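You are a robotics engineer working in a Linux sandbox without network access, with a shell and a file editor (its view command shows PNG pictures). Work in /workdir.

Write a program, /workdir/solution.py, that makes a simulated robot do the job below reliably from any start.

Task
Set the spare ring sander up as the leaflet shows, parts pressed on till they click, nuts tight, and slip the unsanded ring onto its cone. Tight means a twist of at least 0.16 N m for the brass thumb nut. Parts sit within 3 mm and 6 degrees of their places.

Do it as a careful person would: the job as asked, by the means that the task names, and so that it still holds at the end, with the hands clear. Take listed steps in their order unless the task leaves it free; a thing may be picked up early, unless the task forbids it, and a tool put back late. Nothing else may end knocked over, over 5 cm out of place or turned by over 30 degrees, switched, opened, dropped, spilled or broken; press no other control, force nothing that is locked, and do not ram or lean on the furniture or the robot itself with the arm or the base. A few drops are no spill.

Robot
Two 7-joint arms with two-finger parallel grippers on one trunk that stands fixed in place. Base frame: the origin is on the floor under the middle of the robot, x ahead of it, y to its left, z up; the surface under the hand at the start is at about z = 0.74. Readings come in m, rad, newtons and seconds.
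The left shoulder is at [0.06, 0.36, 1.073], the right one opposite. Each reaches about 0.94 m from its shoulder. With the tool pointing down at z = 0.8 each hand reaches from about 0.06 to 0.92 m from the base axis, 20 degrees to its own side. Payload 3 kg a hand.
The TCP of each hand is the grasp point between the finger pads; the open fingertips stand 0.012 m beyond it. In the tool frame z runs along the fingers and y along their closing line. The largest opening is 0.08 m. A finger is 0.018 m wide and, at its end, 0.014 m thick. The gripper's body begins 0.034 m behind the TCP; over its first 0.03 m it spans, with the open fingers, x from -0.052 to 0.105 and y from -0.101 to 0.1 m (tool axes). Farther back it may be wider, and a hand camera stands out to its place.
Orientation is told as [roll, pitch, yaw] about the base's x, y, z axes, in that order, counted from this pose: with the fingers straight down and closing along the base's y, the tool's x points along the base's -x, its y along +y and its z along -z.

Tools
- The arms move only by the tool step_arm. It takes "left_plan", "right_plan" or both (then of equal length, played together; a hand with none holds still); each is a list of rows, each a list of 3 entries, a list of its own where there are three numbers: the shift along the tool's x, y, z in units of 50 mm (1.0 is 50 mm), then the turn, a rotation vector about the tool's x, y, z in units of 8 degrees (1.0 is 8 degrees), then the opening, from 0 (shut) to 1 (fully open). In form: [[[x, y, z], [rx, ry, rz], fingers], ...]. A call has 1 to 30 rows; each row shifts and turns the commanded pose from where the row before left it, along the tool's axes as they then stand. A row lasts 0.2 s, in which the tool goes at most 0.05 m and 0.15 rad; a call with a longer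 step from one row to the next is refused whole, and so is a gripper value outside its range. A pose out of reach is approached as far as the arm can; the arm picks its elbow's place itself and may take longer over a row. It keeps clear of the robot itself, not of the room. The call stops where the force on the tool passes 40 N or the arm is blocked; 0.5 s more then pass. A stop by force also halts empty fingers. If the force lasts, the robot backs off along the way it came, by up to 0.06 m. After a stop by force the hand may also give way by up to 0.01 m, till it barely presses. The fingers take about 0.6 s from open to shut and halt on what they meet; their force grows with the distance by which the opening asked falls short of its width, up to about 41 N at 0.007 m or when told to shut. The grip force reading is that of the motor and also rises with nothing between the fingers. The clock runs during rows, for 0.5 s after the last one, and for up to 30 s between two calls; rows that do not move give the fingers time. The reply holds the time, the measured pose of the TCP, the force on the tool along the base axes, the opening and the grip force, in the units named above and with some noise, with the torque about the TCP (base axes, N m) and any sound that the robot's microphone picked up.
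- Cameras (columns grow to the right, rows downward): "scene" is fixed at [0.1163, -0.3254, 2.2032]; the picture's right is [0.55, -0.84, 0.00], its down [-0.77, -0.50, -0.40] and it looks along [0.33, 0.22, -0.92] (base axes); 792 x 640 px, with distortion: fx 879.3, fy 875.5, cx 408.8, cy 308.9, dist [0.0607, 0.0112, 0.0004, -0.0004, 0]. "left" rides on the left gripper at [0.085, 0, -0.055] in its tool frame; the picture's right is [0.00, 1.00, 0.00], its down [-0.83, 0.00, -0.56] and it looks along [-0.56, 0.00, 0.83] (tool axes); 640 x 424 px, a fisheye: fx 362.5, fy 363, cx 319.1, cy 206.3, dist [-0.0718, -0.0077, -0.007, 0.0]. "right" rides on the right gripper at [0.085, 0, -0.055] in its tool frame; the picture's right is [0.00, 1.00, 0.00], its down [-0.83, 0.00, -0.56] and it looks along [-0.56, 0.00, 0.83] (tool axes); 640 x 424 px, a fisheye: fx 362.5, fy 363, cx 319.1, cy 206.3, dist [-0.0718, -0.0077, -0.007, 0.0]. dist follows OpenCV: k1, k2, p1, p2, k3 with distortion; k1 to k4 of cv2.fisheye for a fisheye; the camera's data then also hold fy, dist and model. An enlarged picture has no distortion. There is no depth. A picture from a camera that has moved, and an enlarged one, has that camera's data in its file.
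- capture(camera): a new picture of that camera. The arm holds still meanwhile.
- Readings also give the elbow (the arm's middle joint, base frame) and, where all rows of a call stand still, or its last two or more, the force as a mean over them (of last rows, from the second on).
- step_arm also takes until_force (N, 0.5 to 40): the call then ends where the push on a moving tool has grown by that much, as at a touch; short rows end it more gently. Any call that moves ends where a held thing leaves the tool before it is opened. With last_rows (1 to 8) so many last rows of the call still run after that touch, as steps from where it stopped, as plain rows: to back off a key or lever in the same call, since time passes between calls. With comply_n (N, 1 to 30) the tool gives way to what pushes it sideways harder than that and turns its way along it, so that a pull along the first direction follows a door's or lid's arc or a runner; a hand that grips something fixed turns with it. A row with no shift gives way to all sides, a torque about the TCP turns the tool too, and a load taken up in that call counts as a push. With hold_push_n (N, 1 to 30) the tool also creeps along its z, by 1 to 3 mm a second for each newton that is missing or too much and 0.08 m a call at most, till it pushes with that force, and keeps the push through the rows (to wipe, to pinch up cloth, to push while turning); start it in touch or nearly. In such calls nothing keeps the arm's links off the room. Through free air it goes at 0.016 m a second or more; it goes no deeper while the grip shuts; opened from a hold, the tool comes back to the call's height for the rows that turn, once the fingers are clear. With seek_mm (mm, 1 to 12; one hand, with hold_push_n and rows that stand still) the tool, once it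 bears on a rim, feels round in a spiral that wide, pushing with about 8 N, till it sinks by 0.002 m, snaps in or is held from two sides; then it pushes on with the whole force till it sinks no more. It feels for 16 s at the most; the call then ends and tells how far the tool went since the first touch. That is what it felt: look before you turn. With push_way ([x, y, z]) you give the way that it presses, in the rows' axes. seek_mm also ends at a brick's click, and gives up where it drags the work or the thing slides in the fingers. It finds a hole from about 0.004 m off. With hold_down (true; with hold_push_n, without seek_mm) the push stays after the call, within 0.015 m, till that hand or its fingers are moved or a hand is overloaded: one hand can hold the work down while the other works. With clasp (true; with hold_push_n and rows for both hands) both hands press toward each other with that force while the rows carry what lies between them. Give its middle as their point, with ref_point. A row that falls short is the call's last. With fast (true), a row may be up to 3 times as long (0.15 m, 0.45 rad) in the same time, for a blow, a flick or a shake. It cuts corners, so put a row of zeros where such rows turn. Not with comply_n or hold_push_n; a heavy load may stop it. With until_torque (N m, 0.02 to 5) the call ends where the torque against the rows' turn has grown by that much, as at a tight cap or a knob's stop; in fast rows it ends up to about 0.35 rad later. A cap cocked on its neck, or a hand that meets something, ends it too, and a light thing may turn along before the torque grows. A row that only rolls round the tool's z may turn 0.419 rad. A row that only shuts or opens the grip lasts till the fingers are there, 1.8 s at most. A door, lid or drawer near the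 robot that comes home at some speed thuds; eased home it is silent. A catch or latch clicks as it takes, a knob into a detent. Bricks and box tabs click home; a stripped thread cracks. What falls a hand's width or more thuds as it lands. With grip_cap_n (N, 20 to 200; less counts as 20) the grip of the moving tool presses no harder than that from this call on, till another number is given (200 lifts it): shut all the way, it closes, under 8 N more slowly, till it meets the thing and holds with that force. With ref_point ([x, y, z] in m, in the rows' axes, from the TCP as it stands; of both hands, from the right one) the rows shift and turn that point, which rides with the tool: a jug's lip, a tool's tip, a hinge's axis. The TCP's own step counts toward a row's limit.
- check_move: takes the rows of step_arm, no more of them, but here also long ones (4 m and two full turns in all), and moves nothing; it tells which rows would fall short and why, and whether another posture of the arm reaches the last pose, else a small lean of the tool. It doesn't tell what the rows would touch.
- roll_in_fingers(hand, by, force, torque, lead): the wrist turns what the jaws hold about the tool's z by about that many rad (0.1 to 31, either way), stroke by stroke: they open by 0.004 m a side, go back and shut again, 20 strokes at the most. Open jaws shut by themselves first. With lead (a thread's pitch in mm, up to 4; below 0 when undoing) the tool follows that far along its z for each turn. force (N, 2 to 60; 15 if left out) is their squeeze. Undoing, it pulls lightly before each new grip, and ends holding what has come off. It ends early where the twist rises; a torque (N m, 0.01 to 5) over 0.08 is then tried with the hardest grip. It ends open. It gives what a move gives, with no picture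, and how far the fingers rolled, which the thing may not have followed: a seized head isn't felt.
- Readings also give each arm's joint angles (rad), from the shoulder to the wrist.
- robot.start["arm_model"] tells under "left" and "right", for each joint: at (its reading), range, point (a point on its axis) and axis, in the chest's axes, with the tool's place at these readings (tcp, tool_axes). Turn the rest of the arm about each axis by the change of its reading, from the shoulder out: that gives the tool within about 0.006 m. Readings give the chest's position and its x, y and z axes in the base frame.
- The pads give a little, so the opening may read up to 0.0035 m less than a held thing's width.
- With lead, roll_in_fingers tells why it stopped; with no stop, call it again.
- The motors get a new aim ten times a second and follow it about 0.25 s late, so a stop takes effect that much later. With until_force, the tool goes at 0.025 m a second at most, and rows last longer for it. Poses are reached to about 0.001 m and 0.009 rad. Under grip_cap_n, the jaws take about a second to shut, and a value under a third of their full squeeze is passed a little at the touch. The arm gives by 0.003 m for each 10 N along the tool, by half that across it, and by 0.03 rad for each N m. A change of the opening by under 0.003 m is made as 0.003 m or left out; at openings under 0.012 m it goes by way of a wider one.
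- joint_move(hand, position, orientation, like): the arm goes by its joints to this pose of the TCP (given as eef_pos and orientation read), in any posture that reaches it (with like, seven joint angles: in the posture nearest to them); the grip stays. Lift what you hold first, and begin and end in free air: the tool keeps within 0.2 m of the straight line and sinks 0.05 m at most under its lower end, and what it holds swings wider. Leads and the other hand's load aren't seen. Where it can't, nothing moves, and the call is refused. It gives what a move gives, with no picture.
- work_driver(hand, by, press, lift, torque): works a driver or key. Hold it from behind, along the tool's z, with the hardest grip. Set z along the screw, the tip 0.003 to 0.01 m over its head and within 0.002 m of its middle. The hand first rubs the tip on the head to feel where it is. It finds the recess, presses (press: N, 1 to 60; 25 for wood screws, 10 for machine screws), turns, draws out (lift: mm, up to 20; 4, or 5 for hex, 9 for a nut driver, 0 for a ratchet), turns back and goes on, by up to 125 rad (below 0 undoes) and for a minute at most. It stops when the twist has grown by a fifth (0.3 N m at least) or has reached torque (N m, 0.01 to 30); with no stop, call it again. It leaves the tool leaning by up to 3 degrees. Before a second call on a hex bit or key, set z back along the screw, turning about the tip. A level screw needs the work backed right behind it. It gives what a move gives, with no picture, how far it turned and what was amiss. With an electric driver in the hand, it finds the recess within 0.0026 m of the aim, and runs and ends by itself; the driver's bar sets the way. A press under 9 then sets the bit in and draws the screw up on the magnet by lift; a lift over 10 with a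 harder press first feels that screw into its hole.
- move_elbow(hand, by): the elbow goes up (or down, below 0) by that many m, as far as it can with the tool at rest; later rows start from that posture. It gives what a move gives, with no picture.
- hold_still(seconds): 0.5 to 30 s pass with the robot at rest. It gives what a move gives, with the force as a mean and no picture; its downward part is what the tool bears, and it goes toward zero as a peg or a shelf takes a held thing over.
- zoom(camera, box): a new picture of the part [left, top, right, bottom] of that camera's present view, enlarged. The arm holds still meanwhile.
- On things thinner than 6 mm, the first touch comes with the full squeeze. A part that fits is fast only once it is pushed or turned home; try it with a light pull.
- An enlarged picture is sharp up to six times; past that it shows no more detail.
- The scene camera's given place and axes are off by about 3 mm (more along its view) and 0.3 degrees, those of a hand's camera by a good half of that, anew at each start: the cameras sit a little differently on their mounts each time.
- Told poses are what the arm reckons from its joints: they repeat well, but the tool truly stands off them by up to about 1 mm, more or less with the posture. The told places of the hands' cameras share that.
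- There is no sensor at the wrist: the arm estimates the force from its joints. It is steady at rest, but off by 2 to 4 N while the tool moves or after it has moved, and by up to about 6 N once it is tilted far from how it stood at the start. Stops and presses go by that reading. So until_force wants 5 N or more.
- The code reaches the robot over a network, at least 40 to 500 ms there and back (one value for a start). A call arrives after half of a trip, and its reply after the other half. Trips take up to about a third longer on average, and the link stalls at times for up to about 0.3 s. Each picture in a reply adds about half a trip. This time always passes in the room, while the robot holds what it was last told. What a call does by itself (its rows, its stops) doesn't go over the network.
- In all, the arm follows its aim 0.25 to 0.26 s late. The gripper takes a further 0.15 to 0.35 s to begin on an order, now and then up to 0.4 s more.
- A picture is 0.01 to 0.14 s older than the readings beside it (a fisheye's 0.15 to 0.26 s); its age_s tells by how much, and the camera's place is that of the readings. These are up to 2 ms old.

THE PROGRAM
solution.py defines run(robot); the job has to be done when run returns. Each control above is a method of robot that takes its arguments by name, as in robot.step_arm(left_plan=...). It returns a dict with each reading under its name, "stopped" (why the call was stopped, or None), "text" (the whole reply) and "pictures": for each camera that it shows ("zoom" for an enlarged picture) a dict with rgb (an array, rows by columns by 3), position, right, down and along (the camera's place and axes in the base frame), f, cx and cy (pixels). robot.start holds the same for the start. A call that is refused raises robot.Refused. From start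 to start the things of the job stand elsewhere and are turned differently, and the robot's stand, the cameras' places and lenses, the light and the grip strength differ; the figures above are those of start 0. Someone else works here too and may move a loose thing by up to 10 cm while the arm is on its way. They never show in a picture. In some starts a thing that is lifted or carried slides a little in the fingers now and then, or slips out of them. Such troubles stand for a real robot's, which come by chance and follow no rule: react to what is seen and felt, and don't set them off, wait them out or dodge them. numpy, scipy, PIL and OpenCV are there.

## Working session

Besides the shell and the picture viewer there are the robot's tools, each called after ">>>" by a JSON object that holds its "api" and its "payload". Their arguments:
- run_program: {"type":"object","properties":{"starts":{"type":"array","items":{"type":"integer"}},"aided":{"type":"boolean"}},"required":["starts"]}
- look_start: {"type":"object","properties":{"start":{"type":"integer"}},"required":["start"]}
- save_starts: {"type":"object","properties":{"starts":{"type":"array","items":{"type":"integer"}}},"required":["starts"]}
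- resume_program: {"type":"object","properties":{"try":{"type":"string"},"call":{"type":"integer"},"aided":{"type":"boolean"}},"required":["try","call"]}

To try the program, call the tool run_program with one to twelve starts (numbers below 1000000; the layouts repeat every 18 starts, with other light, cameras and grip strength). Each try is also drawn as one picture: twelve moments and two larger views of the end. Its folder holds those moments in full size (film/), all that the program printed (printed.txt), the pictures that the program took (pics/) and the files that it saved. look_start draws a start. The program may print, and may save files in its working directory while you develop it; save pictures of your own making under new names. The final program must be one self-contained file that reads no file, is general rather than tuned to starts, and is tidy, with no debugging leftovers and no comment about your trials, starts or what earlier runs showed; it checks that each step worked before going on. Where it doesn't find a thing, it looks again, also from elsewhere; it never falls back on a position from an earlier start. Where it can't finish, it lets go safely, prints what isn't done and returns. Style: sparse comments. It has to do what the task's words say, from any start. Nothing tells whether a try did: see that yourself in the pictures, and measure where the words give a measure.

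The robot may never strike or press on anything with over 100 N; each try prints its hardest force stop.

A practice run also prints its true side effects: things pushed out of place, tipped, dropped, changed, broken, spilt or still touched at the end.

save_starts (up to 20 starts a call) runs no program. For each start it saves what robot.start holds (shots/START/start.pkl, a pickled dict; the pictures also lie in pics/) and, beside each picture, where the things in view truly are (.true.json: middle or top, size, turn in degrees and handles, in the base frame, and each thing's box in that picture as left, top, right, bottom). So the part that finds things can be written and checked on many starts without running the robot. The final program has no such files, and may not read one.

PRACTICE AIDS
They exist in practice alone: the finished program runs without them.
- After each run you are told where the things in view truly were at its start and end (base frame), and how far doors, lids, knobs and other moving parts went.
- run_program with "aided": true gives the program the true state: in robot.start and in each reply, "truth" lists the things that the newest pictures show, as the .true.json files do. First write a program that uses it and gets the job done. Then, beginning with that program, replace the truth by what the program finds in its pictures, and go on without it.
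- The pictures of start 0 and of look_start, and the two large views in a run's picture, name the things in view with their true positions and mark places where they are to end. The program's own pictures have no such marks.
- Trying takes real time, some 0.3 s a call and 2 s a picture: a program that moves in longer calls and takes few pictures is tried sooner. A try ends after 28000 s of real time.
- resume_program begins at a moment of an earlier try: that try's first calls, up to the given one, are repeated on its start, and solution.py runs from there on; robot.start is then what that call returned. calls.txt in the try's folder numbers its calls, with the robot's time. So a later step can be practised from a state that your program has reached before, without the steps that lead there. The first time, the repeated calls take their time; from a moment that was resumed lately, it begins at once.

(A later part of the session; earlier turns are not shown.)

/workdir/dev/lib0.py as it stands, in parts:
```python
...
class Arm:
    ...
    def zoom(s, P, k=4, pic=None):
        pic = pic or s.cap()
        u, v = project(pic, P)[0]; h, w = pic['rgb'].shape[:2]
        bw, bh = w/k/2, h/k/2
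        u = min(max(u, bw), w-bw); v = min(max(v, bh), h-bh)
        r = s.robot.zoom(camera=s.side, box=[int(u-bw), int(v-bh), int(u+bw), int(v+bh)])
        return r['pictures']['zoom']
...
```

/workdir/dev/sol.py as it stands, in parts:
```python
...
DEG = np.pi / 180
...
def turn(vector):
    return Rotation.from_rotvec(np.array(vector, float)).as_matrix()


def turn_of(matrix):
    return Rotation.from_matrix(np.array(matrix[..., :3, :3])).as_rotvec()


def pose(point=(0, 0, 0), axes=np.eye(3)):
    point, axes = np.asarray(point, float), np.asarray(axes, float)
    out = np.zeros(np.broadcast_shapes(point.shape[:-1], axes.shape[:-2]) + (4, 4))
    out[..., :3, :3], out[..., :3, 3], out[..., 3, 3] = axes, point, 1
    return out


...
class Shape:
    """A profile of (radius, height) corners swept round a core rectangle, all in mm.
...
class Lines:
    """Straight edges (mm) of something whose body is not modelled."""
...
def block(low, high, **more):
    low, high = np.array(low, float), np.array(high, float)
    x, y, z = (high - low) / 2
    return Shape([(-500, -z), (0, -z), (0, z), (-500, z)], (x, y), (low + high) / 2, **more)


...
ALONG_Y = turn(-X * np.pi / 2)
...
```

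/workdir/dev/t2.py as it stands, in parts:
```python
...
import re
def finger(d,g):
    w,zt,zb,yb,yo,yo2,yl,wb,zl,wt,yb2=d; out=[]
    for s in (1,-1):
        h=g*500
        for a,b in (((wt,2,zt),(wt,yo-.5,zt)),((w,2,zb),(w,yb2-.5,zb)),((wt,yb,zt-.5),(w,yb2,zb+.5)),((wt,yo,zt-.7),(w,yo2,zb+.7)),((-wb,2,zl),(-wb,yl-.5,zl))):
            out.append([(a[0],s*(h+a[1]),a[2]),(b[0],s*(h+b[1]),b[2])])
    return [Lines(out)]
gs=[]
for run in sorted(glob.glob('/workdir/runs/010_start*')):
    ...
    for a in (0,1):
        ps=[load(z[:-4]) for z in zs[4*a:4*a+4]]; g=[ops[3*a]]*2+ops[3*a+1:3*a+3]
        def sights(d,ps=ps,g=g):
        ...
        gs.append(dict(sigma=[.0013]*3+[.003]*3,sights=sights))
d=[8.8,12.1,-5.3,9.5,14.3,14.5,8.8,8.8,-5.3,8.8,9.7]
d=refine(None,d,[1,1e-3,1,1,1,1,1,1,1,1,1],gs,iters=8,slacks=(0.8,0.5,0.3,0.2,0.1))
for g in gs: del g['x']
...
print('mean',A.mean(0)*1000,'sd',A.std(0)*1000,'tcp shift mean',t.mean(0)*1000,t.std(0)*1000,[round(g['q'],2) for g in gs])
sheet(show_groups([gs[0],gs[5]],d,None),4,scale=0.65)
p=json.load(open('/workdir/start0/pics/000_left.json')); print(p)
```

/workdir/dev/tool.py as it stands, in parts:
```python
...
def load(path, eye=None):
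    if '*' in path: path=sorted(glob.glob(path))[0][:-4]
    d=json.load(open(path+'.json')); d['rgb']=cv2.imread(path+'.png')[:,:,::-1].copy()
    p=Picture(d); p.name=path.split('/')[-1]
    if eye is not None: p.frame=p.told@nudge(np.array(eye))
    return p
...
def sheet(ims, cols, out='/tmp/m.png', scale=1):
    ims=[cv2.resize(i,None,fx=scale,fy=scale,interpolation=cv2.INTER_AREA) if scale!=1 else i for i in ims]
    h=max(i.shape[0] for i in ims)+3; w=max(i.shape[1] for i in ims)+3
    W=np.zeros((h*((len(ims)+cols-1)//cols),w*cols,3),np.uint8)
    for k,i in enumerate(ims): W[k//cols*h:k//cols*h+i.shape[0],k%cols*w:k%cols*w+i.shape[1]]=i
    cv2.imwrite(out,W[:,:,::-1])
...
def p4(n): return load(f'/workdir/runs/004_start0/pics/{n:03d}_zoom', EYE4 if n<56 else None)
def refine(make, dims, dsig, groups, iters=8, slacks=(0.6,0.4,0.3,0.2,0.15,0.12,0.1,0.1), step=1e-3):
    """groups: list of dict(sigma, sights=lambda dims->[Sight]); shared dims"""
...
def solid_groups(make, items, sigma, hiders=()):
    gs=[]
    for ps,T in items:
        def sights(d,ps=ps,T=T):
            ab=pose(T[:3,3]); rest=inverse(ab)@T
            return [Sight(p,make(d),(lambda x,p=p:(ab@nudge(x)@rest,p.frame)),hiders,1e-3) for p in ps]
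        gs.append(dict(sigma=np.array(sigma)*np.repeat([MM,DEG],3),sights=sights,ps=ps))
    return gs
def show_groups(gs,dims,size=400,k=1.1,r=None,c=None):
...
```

```bash
cd /workdir/dev && python - <<'EOF'
s=open('t2.py').read()
a=s.index('def finger'); b=s.index('gs=[]')
s=s[:a]+'''def finger(d,g):
    out=[]
    for s,e in ((-1,d[:8]),(1,d[8:])):
        h=g*500; wt,w,zt,zb,yb,yb2,yo,yo2=e; wb=d[9] if s<0 else d[1]
        for a,b in (((wt,2,zt),(wt,yo-.5,zt)),((w,2,zb),(w,yb2-.5,zb)),((wt,yb,zt-.5),(w,yb2,zb+.5)),((wt,yo,zt-.7),(w,yo2,zb+.7)),((-wb,2,zb),(-wb,6.5,zb))):
            out.append([(a[0],s*(h+a[1]),a[2]),(b[0],s*(h+b[1]),b[2])])
    return [Lines(out)]
'''+s[b:]
s=s.replace("d=[8.8,12.1,-5.3,9.5,14.3,14.5,8.8,8.8,-5.3,8.8,9.7]","d=[8.8,8.8,11,-4.1,8.2,8.3,13.2,13.1,8.8,8.8,11,-4.1,8.8,8.3,13.2,13.1]").replace("[1,1e-3,1,1,1,1,1,1,1,1,1]","[1]*16")
s=s.replace("p=json.load","#").replace("sheet(show_groups([gs[0],gs[5]],d,None),4,scale=0.65)","sheet(show_groups([gs[5]],d,None),2,scale=1)")
s+='''
print(np.round(A*1000,2)[:8])
for run in sorted(glob.glob('/workdir/runs/010_start*'))[:2]:
    zs=[load(z[:-4]) for z in sorted(glob.glob(run+'/pics/*zoom.png'))[:4]]
    for z in zs[1:]: D=inverse(zs[0].told)@z.told; print(D[:3,3]*1000,turn_of(D)*1000)
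'''
open('t2.py','w').write(s)
EOF
python t2.py
```

```text
dims [8.69, 8.62, 9.07, -5.66, 8.12, 8.12, 12.85, 12.97, 8.77, 8.63, 9.0, -5.67, 8.11, 8.13, 12.77, 12.98] met 0.773
dims [8.73, 8.63, 8.63, -6.07, 8.13, 8.12, 12.83, 12.99, 8.77, 8.63, 8.58, -6.07, 8.1, 8.11, 12.77, 12.98] met 0.786
mean [ 0.    1.38  1.08 -0.56  0.18  0.49] sd [0.73 0.72 1.39 0.58 1.07 1.12] tcp shift mean [-1.78  0.    0.07] [1.12 0.74 1.12] [0.79, 0.81, 0.76, 0.79, 0.8, 0.8, 0.79, 0.79, 0.8, 0.8, 0.8, 0.8, 0.8, 0.8, 0.8, 0.81, 0.8, 0.79, 0.8, 0.8, 0.8, 0.79, 0.79, 0.8]
[[-0.68  1.67  1.6  -1.34  1.09  1.02]
 [-0.22  1.12 -0.02 -1.31 -0.37  0.97]
 [-1.68  1.82  0.21 -0.21  0.01  0.46]
 [-1.21  0.59 -0.36 -0.01  0.17  0.43]
 [-1.12  1.01  1.18 -0.26 -0.5  -2.15]
 [ 0.47  1.32 -0.6  -0.38  0.98  1.02]
 [ 0.5  -0.19 -0.07 -0.45  1.57  1.14]
 [ 0.7   1.55  2.83 -0.16  0.65 -1.65]]
[0. 0. 0.] [ 0.  0. -0.]
[0. 0. 0.] [-0.1   0.05 -0.05]
[0. 0. 0.] [-0.1   0.05 -0.05]
[-0.  0.  0.] [ 0. -0. -0.]
[-0.  0.  0.] [ 0.   -0.01  0.1 ]
[-0.  0.  0.] [0.   0.04 0.11]
```

View /tmp/m.png

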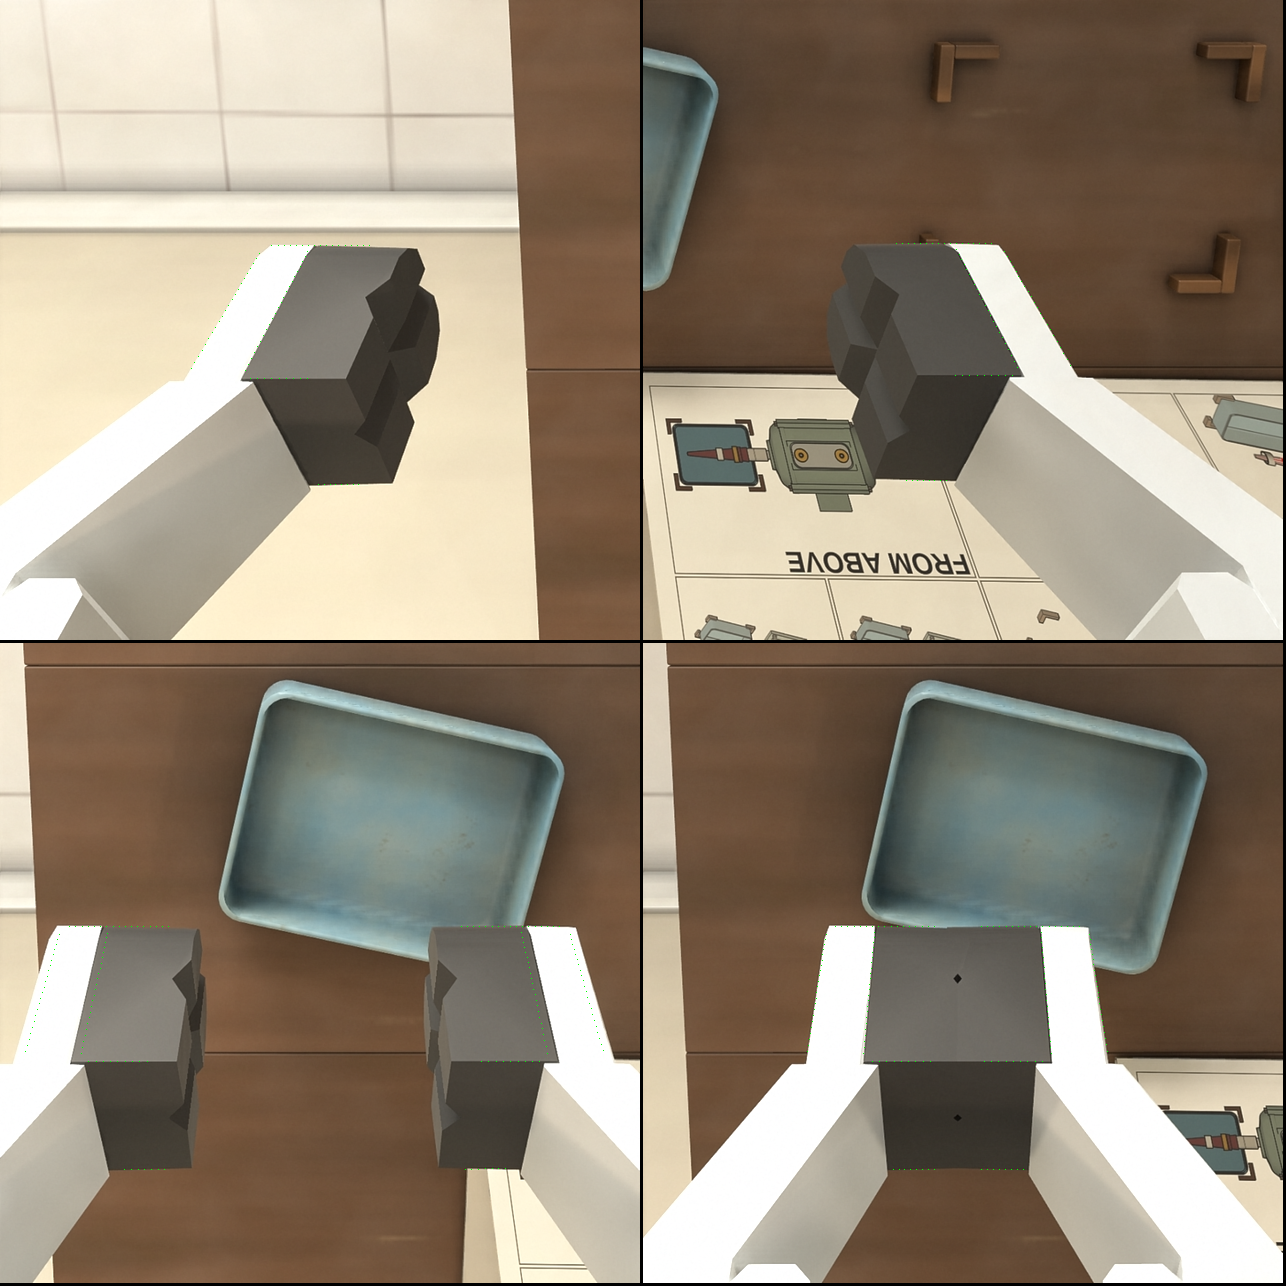

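```bash
cd /workdir/dev && sed -i 's/zs\[4\*a:4\*a+4\]/zs[4*a:4*a+3]/; s/^d=\[8.8.*/d=[8.8,8.8,11,-4.1,8.9,8.9,13.8,13.9,8.8,8.8,11,-4.1,8.9,8.9,13.8,13.9]/; /^print(np.round(A\*1000/,$d' t2.py && python t2.py
```

```text
dims [8.72, 8.79, 10.54, -4.7, 9.5, 9.46, 14.32, 14.41, 8.76, 8.84, 10.51, -4.72, 9.48, 9.45, 14.29, 14.37] met 0.965
dims [8.72, 8.8, 10.42, -4.82, 9.51, 9.46, 14.33, 14.42, 8.76, 8.83, 10.39, -4.84, 9.47, 9.44, 14.28, 14.37] met 0.963
mean [ 0.   -0.31 -0.17  0.14  0.17  0.46] sd [0.75 0.74 1.43 0.5  0.94 1.08] tcp shift mean [ 0.36 -0.    0.05] [1.14 0.77 1.15] [0.98, 0.98, 0.94, 0.96, 0.97, 0.98, 0.98, 0.98, 0.98, 0.98, 0.99, 0.98, 0.98, 0.99, 0.98, 0.98, 0.98, 0.98, 0.98, 0.96, 0.97, 0.98, 0.98, 0.97]
```

```bash
cd /workdir/dev
python - <<'EOF'
import json
for t in json.load(open('/workdir/shots/0/pics/000_scene.true.json')) if True else []:
    print(t if isinstance(t,str) else (t['name'],t['size']), end='; ')
EOF
cat > t4.py <<'EOF'
from tool import *
def tube(d):
    o,b,w,c,e=d; z=w/2
    return [Shape([(b,e-z),(b+e,-z),(o-c,-z),(o,c-z),(o,z-c),(o-c,z),(b+e,z),(b,z-e)])]
rack=[([block((-40,-500,0),(40,500,13.5))],pose((.562,0,.74)))]
ims=[]
for name,ns,c,d in (('drum',(21,33),(.562,.355,.7745),[26.5,6.2,20,.7,1]),('flange',(23,28,33,35,40),(.562,.295,.7645),[16.5,6.2,10,.7,1]),('felt',(25,35),(.562,.23,.7715),[23.5,6.2,14,.7,1]),('collar',(30,37,42),(.562,.105,.761),[13,6.2,14,.7,1]),
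   ('clamp',(70,73),(.562,-.275,.762),[14,11.2,9,.5,.7]),('ring',(70,75),(.562,-.33,.759),[11,9.75,12,.3,.4])):
    items=[([p4(n)],pose(c if n not in(28,35) or name!='flange' else (.562,.17,.7645),ALONG_Y)) for n in ns]
    gs=solid_groups(tube,items,[1.5,1.5,1.5,.3,0,.3],rack); print(name,end=' ')
    d=refine(None,d,[1e-3,.5,.5,.5,.5],gs); print([(g['x'][:3]*1000).round(1).tolist() for g in gs])
    ims+=show_groups(gs,d,400)[:3]
sheet(ims,4)
EOF
python t4.py
```

```text
time_s; things; drum dims [26.5, 6.24, 19.69, 0.6, 0.8] met 0.805
[[0.0, -0.2, 0.4], [-0.3, -1.8, 0.5]]
flange dims [16.5, 6.18, 9.89, 0.58, 0.81] met 0.818
[[0.3, 1.0, 2.2], [-0.1, 1.0, 2.1], [0.0, -0.9, 0.6], [-0.7, 0.1, 1.5], [0.8, -2.0, 1.9]]
felt dims [23.5, 6.23, 13.79, 0.61, 0.79] met 0.793
[[0.1, 0.5, 1.1], [-0.9, -1.1, 1.1]]
collar dims [13.0, 6.23, 14.0, 0.63, 0.82] met 0.833
[[0.2, -2.0, -1.6], [0.7, -1.1, -1.5], [1.0, 1.2, -2.1]]
clamp dims [14.0, 11.34, 8.85, 0.55, 0.49] met 0.809
[[-2.2, -0.9, 2.4], [0.3, -4.3, 1.5]]
ring dims [11.0, 9.57, 11.95, 0.32, 0.33] met 0.799
[[-2.0, 0.1, 1.4], [0.1, -2.7, -0.1]]
```

View /tmp/m.png

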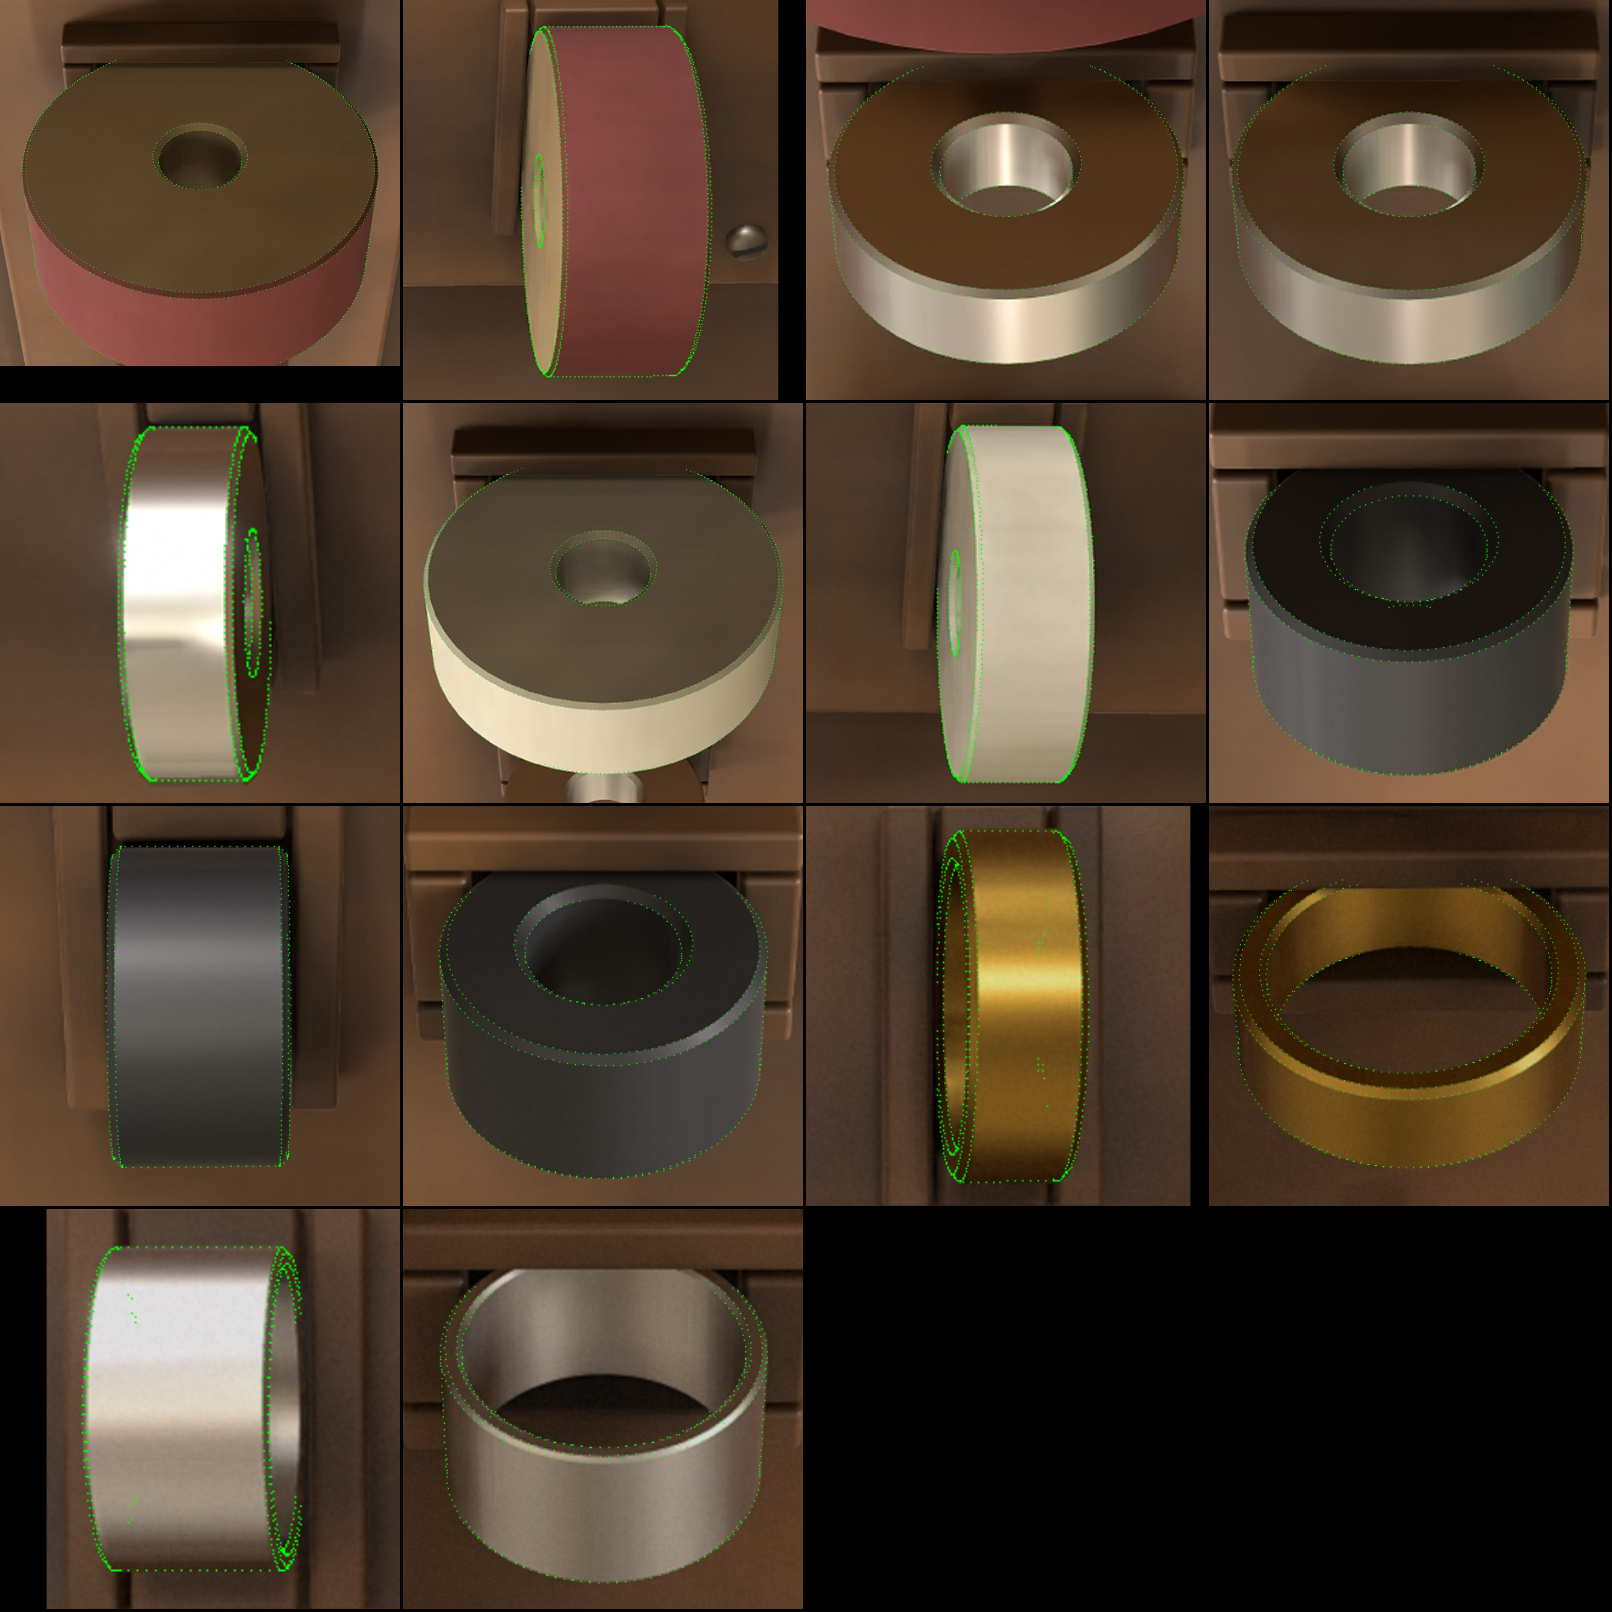

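```bash
cd /workdir/dev && cat > t5.py <<'EOF'
from tool import *
ims=[]
rack=[([block((-40,-500,0),(40,500,13.5))],pose((.562,0,.74)))]
def taper(d):
    b,e,c,o,l,t,k=d
    return [Shape([(b,e-67.5),(b+e,-67.5),(o-c,-67.5),(o,c-67.5),(o,l-67.5),(t,67.5),(0,67.5),(0,k-67.5),(b,k-67.5)])]
def cone(d):
    b,o,o2,z1,r,z2,o3,t=d
    return [Shape([(b,-55),(o,-55),(o2,z1-55),(r,z1-55),(r,z2-55),(o3,z2-55),(t,55),(0,55),(0,45),(2,45)])]
NY=turn(X*np.pi/2)
gs=solid_groups(taper,[([p4(n)],pose((.562,-.027,.76),NY)) for n in (65,79,42)],[1.5,1.5,1.5,1,0,.3],rack)
d=refine(None,[8,.8,.6,10.9,30,1.5,24],[.5,.5,.5,.5,2,.5,1e-3],gs); print([(g['x']*1000).round(1).tolist() for g in gs]); ims+=show_groups(gs,d,None)
gs=solid_groups(cone,[([p4(n)],pose((.562,-.18,.761),NY)) for n in (68,79,81)],[1.5,1.5,1.5,1,0,.3],rack)
d=refine(None,[11.3,12.75,12,13,13.5,18,11.25,2.75],[.5,.5,.5,1,.5,1,.5,.5],gs); print([(g['x']*1000).round(1).tolist() for g in gs]); ims+=show_groups(gs,d,None)
sheet(ims,3,scale=0.85)
EOF
python t5.py
```

```text
dims [8.0, 0.8, 0.38, 10.84, 29.72, 1.43, 24.0] met 0.613
[[-1.5, -1.2, -2.1, -3.6, 0.0, -2.5], [-0.4, 0.5, -0.4, 3.3, 0.0, -0.4], [0.0, 0.0, 0.0, 0.0, 0.0, 0.0]]
dims [11.36, 12.98, 11.9, 12.6, 13.92, 18.04, 11.39, 3.06] met 0.816
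[[-2.0, -0.5, -1.1, 2.7, 0.0, 4.4], [-0.3, 0.8, -1.3, 4.4, 0.0, 2.6], [-1.0, 1.3, -0.8, 6.5, 0.0, 4.1]]
```

View /tmp/m.png

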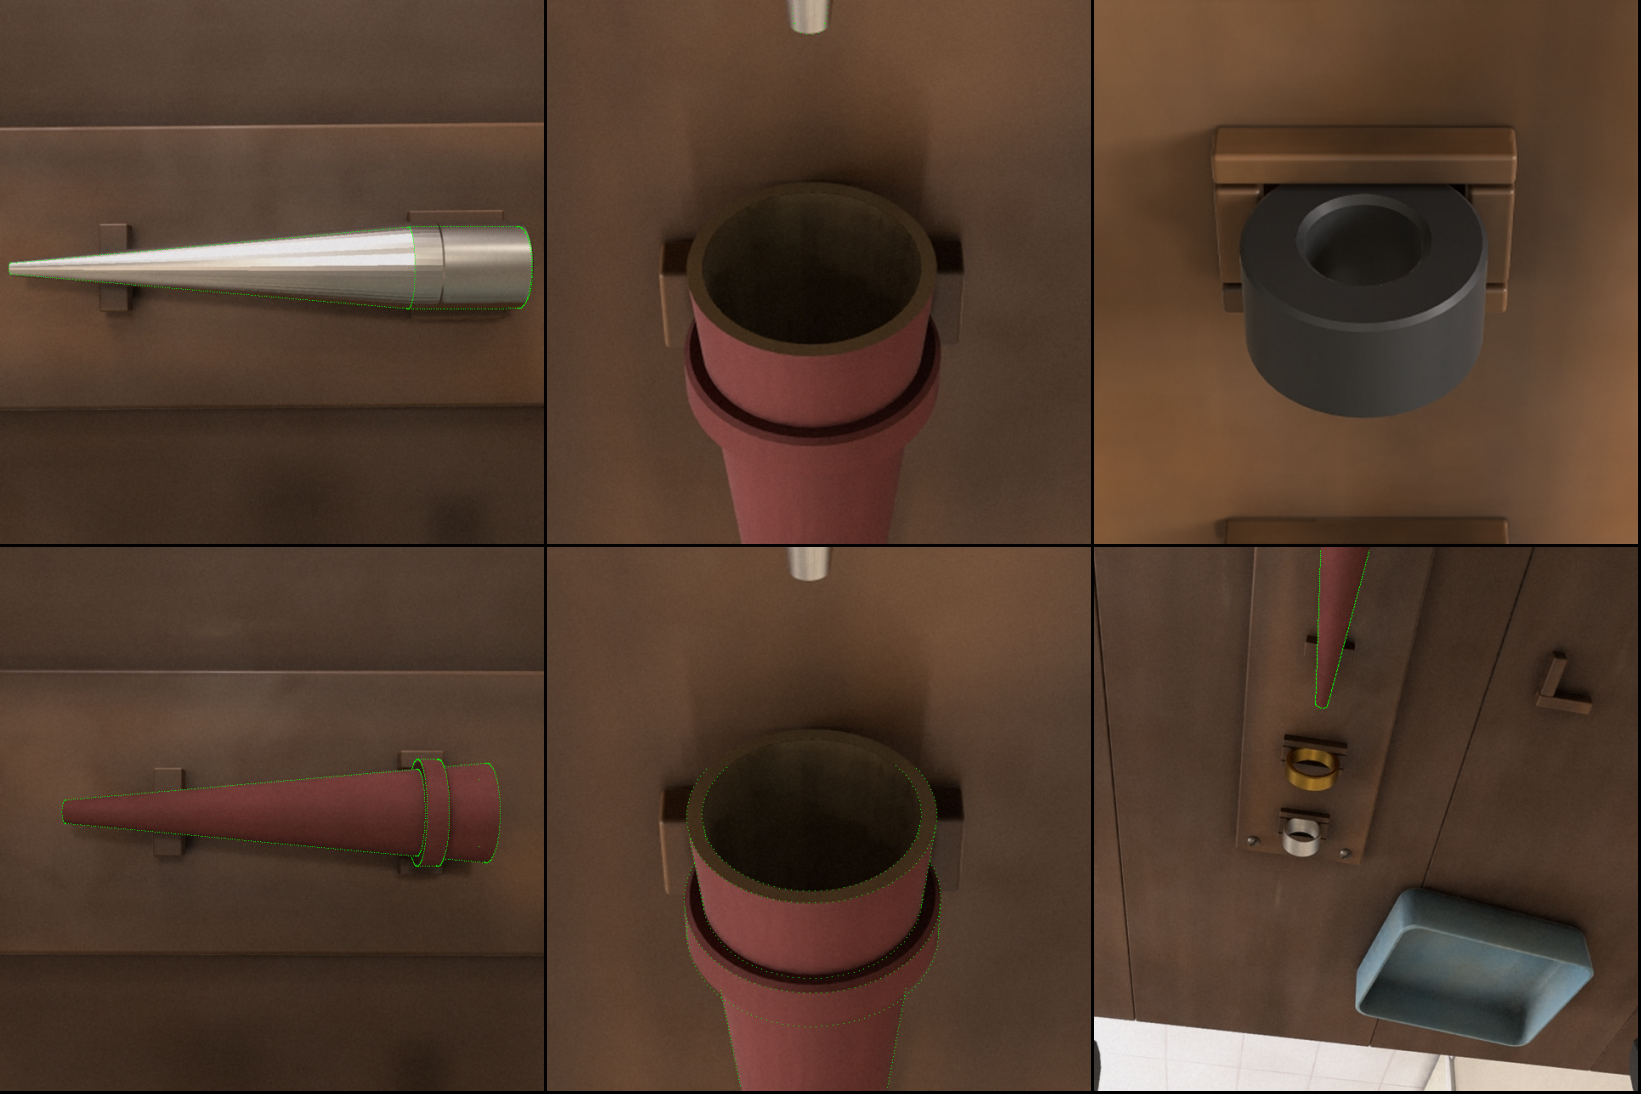

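```bash
cd /workdir/dev && cat > t6.py <<'EOF'
from tool import *
ims=[]
def nut(d):
    b,e,r,h,o,c=d
    return [Shape([(b,-8),(r,-8),(r,h),(o-c,h),(o,h+c),(o,8-c),(o-c,8),(b+e,8),(b,8-e)])]
def rz(a): return turn(Z*a*DEG)
gs=solid_groups(nut,[([p4(51)],pose((.723,.422,.748))),([p4(46)],pose((.367,.169,.748)))],[1.5,1.5,1,.1,.1,0])
d=refine(None,[3.2,.6,7,-1,11.5,.6],[.5,.5,1,1,1e-3,.5],gs); print([(g['x']*1000).round(1).tolist() for g in gs]); ims+=show_groups(gs,d,540)
def cap(d):
    a,b,c,r=d
    return [Shape([(-500,-c),(0,-c),(r,r-c),(r,c-r),(0,c),(-500,c)],(a-r,b-r),soft=(1,4))]
gs=solid_groups(cap,[([p4(49)],pose((.82,.389,.753),rz(-22)@turn(X*np.pi/2)))],[1.5,1.5,1,.1,.1,2])
d=refine(None,[20,13,16,.1],[1e-3,.5,.5,1e-3],gs); print([(g['x']*1000).round(1).tolist() for g in gs]); ims+=show_groups(gs,d,540)
def cover(d):
    a,b,r,h,y=d
    return [Shape([(-500,-21),(r,-21),(r,21),(-500,21)],(a-r,b-r)),*(Shape([(h-.1,20.9),(h,20.9),(h,21),(h-.1,21)],at=(x,0,0),soft=(0,1,3)) for x in (-y,y))]
gs=solid_groups(cover,[([p4(54)],pose((.794,.223,.761),rz(61)))],[1.5,1.5,1,.1,.1,2])
d=refine(None,[54,23.5,12,4,36.5],[1e-3,1e-3,2,.5,1e-3],gs); print([(g['x']*1000).round(1).tolist() for g in gs]); ims+=show_groups(gs,d,540,1)
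def pan(d):
    a,b,r,w=d
    return [Shape([(-500,-18),(r,-18),(r,18),(r-w,18),(r-w,-15),(-500,-15)],(a-r,b-r))]
gs=solid_groups(pan,[([p4(81)],pose((.694,-.442,.758),rz(-9)))],[3,3,1,.1,.1,2])
d=refine(None,[70,55,12,3],[1e-3,1e-3,2,.5],gs); print([(g['x']*1000).round(1).tolist() for g in gs]); ims+=show_groups(gs,d,540,1)
p=load('/workdir/runs/008_start7/pics/003_right'); ims.append(p.rgb.astype(np.uint8)[:,50:590])
sheet(ims,3)
EOF
python t6.py
```

```text
dims [3.24, 0.8, 6.99, -1.45, 11.5, 0.39] met 0.785
[[-1.5, -0.2, 1.1, -0.0, -0.2, 0.0], [0.0, 0.0, 0.0, 0.0, 0.0, 0.0]]
dims [20.0, 12.7, 15.74, 0.1] met 0.492
[[0.2, 0.3, -0.4, 0.3, -0.1, 16.2]]
dims [54.0, 23.5, 12.42, 4.11, 36.5] met 0.403
[[1.4, -0.4, -0.4, -0.4, 0.3, 3.9]]
dims [70.0, 55.0, 9.4, 2.71] met 0.62
[[2.7, 0.1, -3.6, 0.5, 3.7, -4.7]]
```

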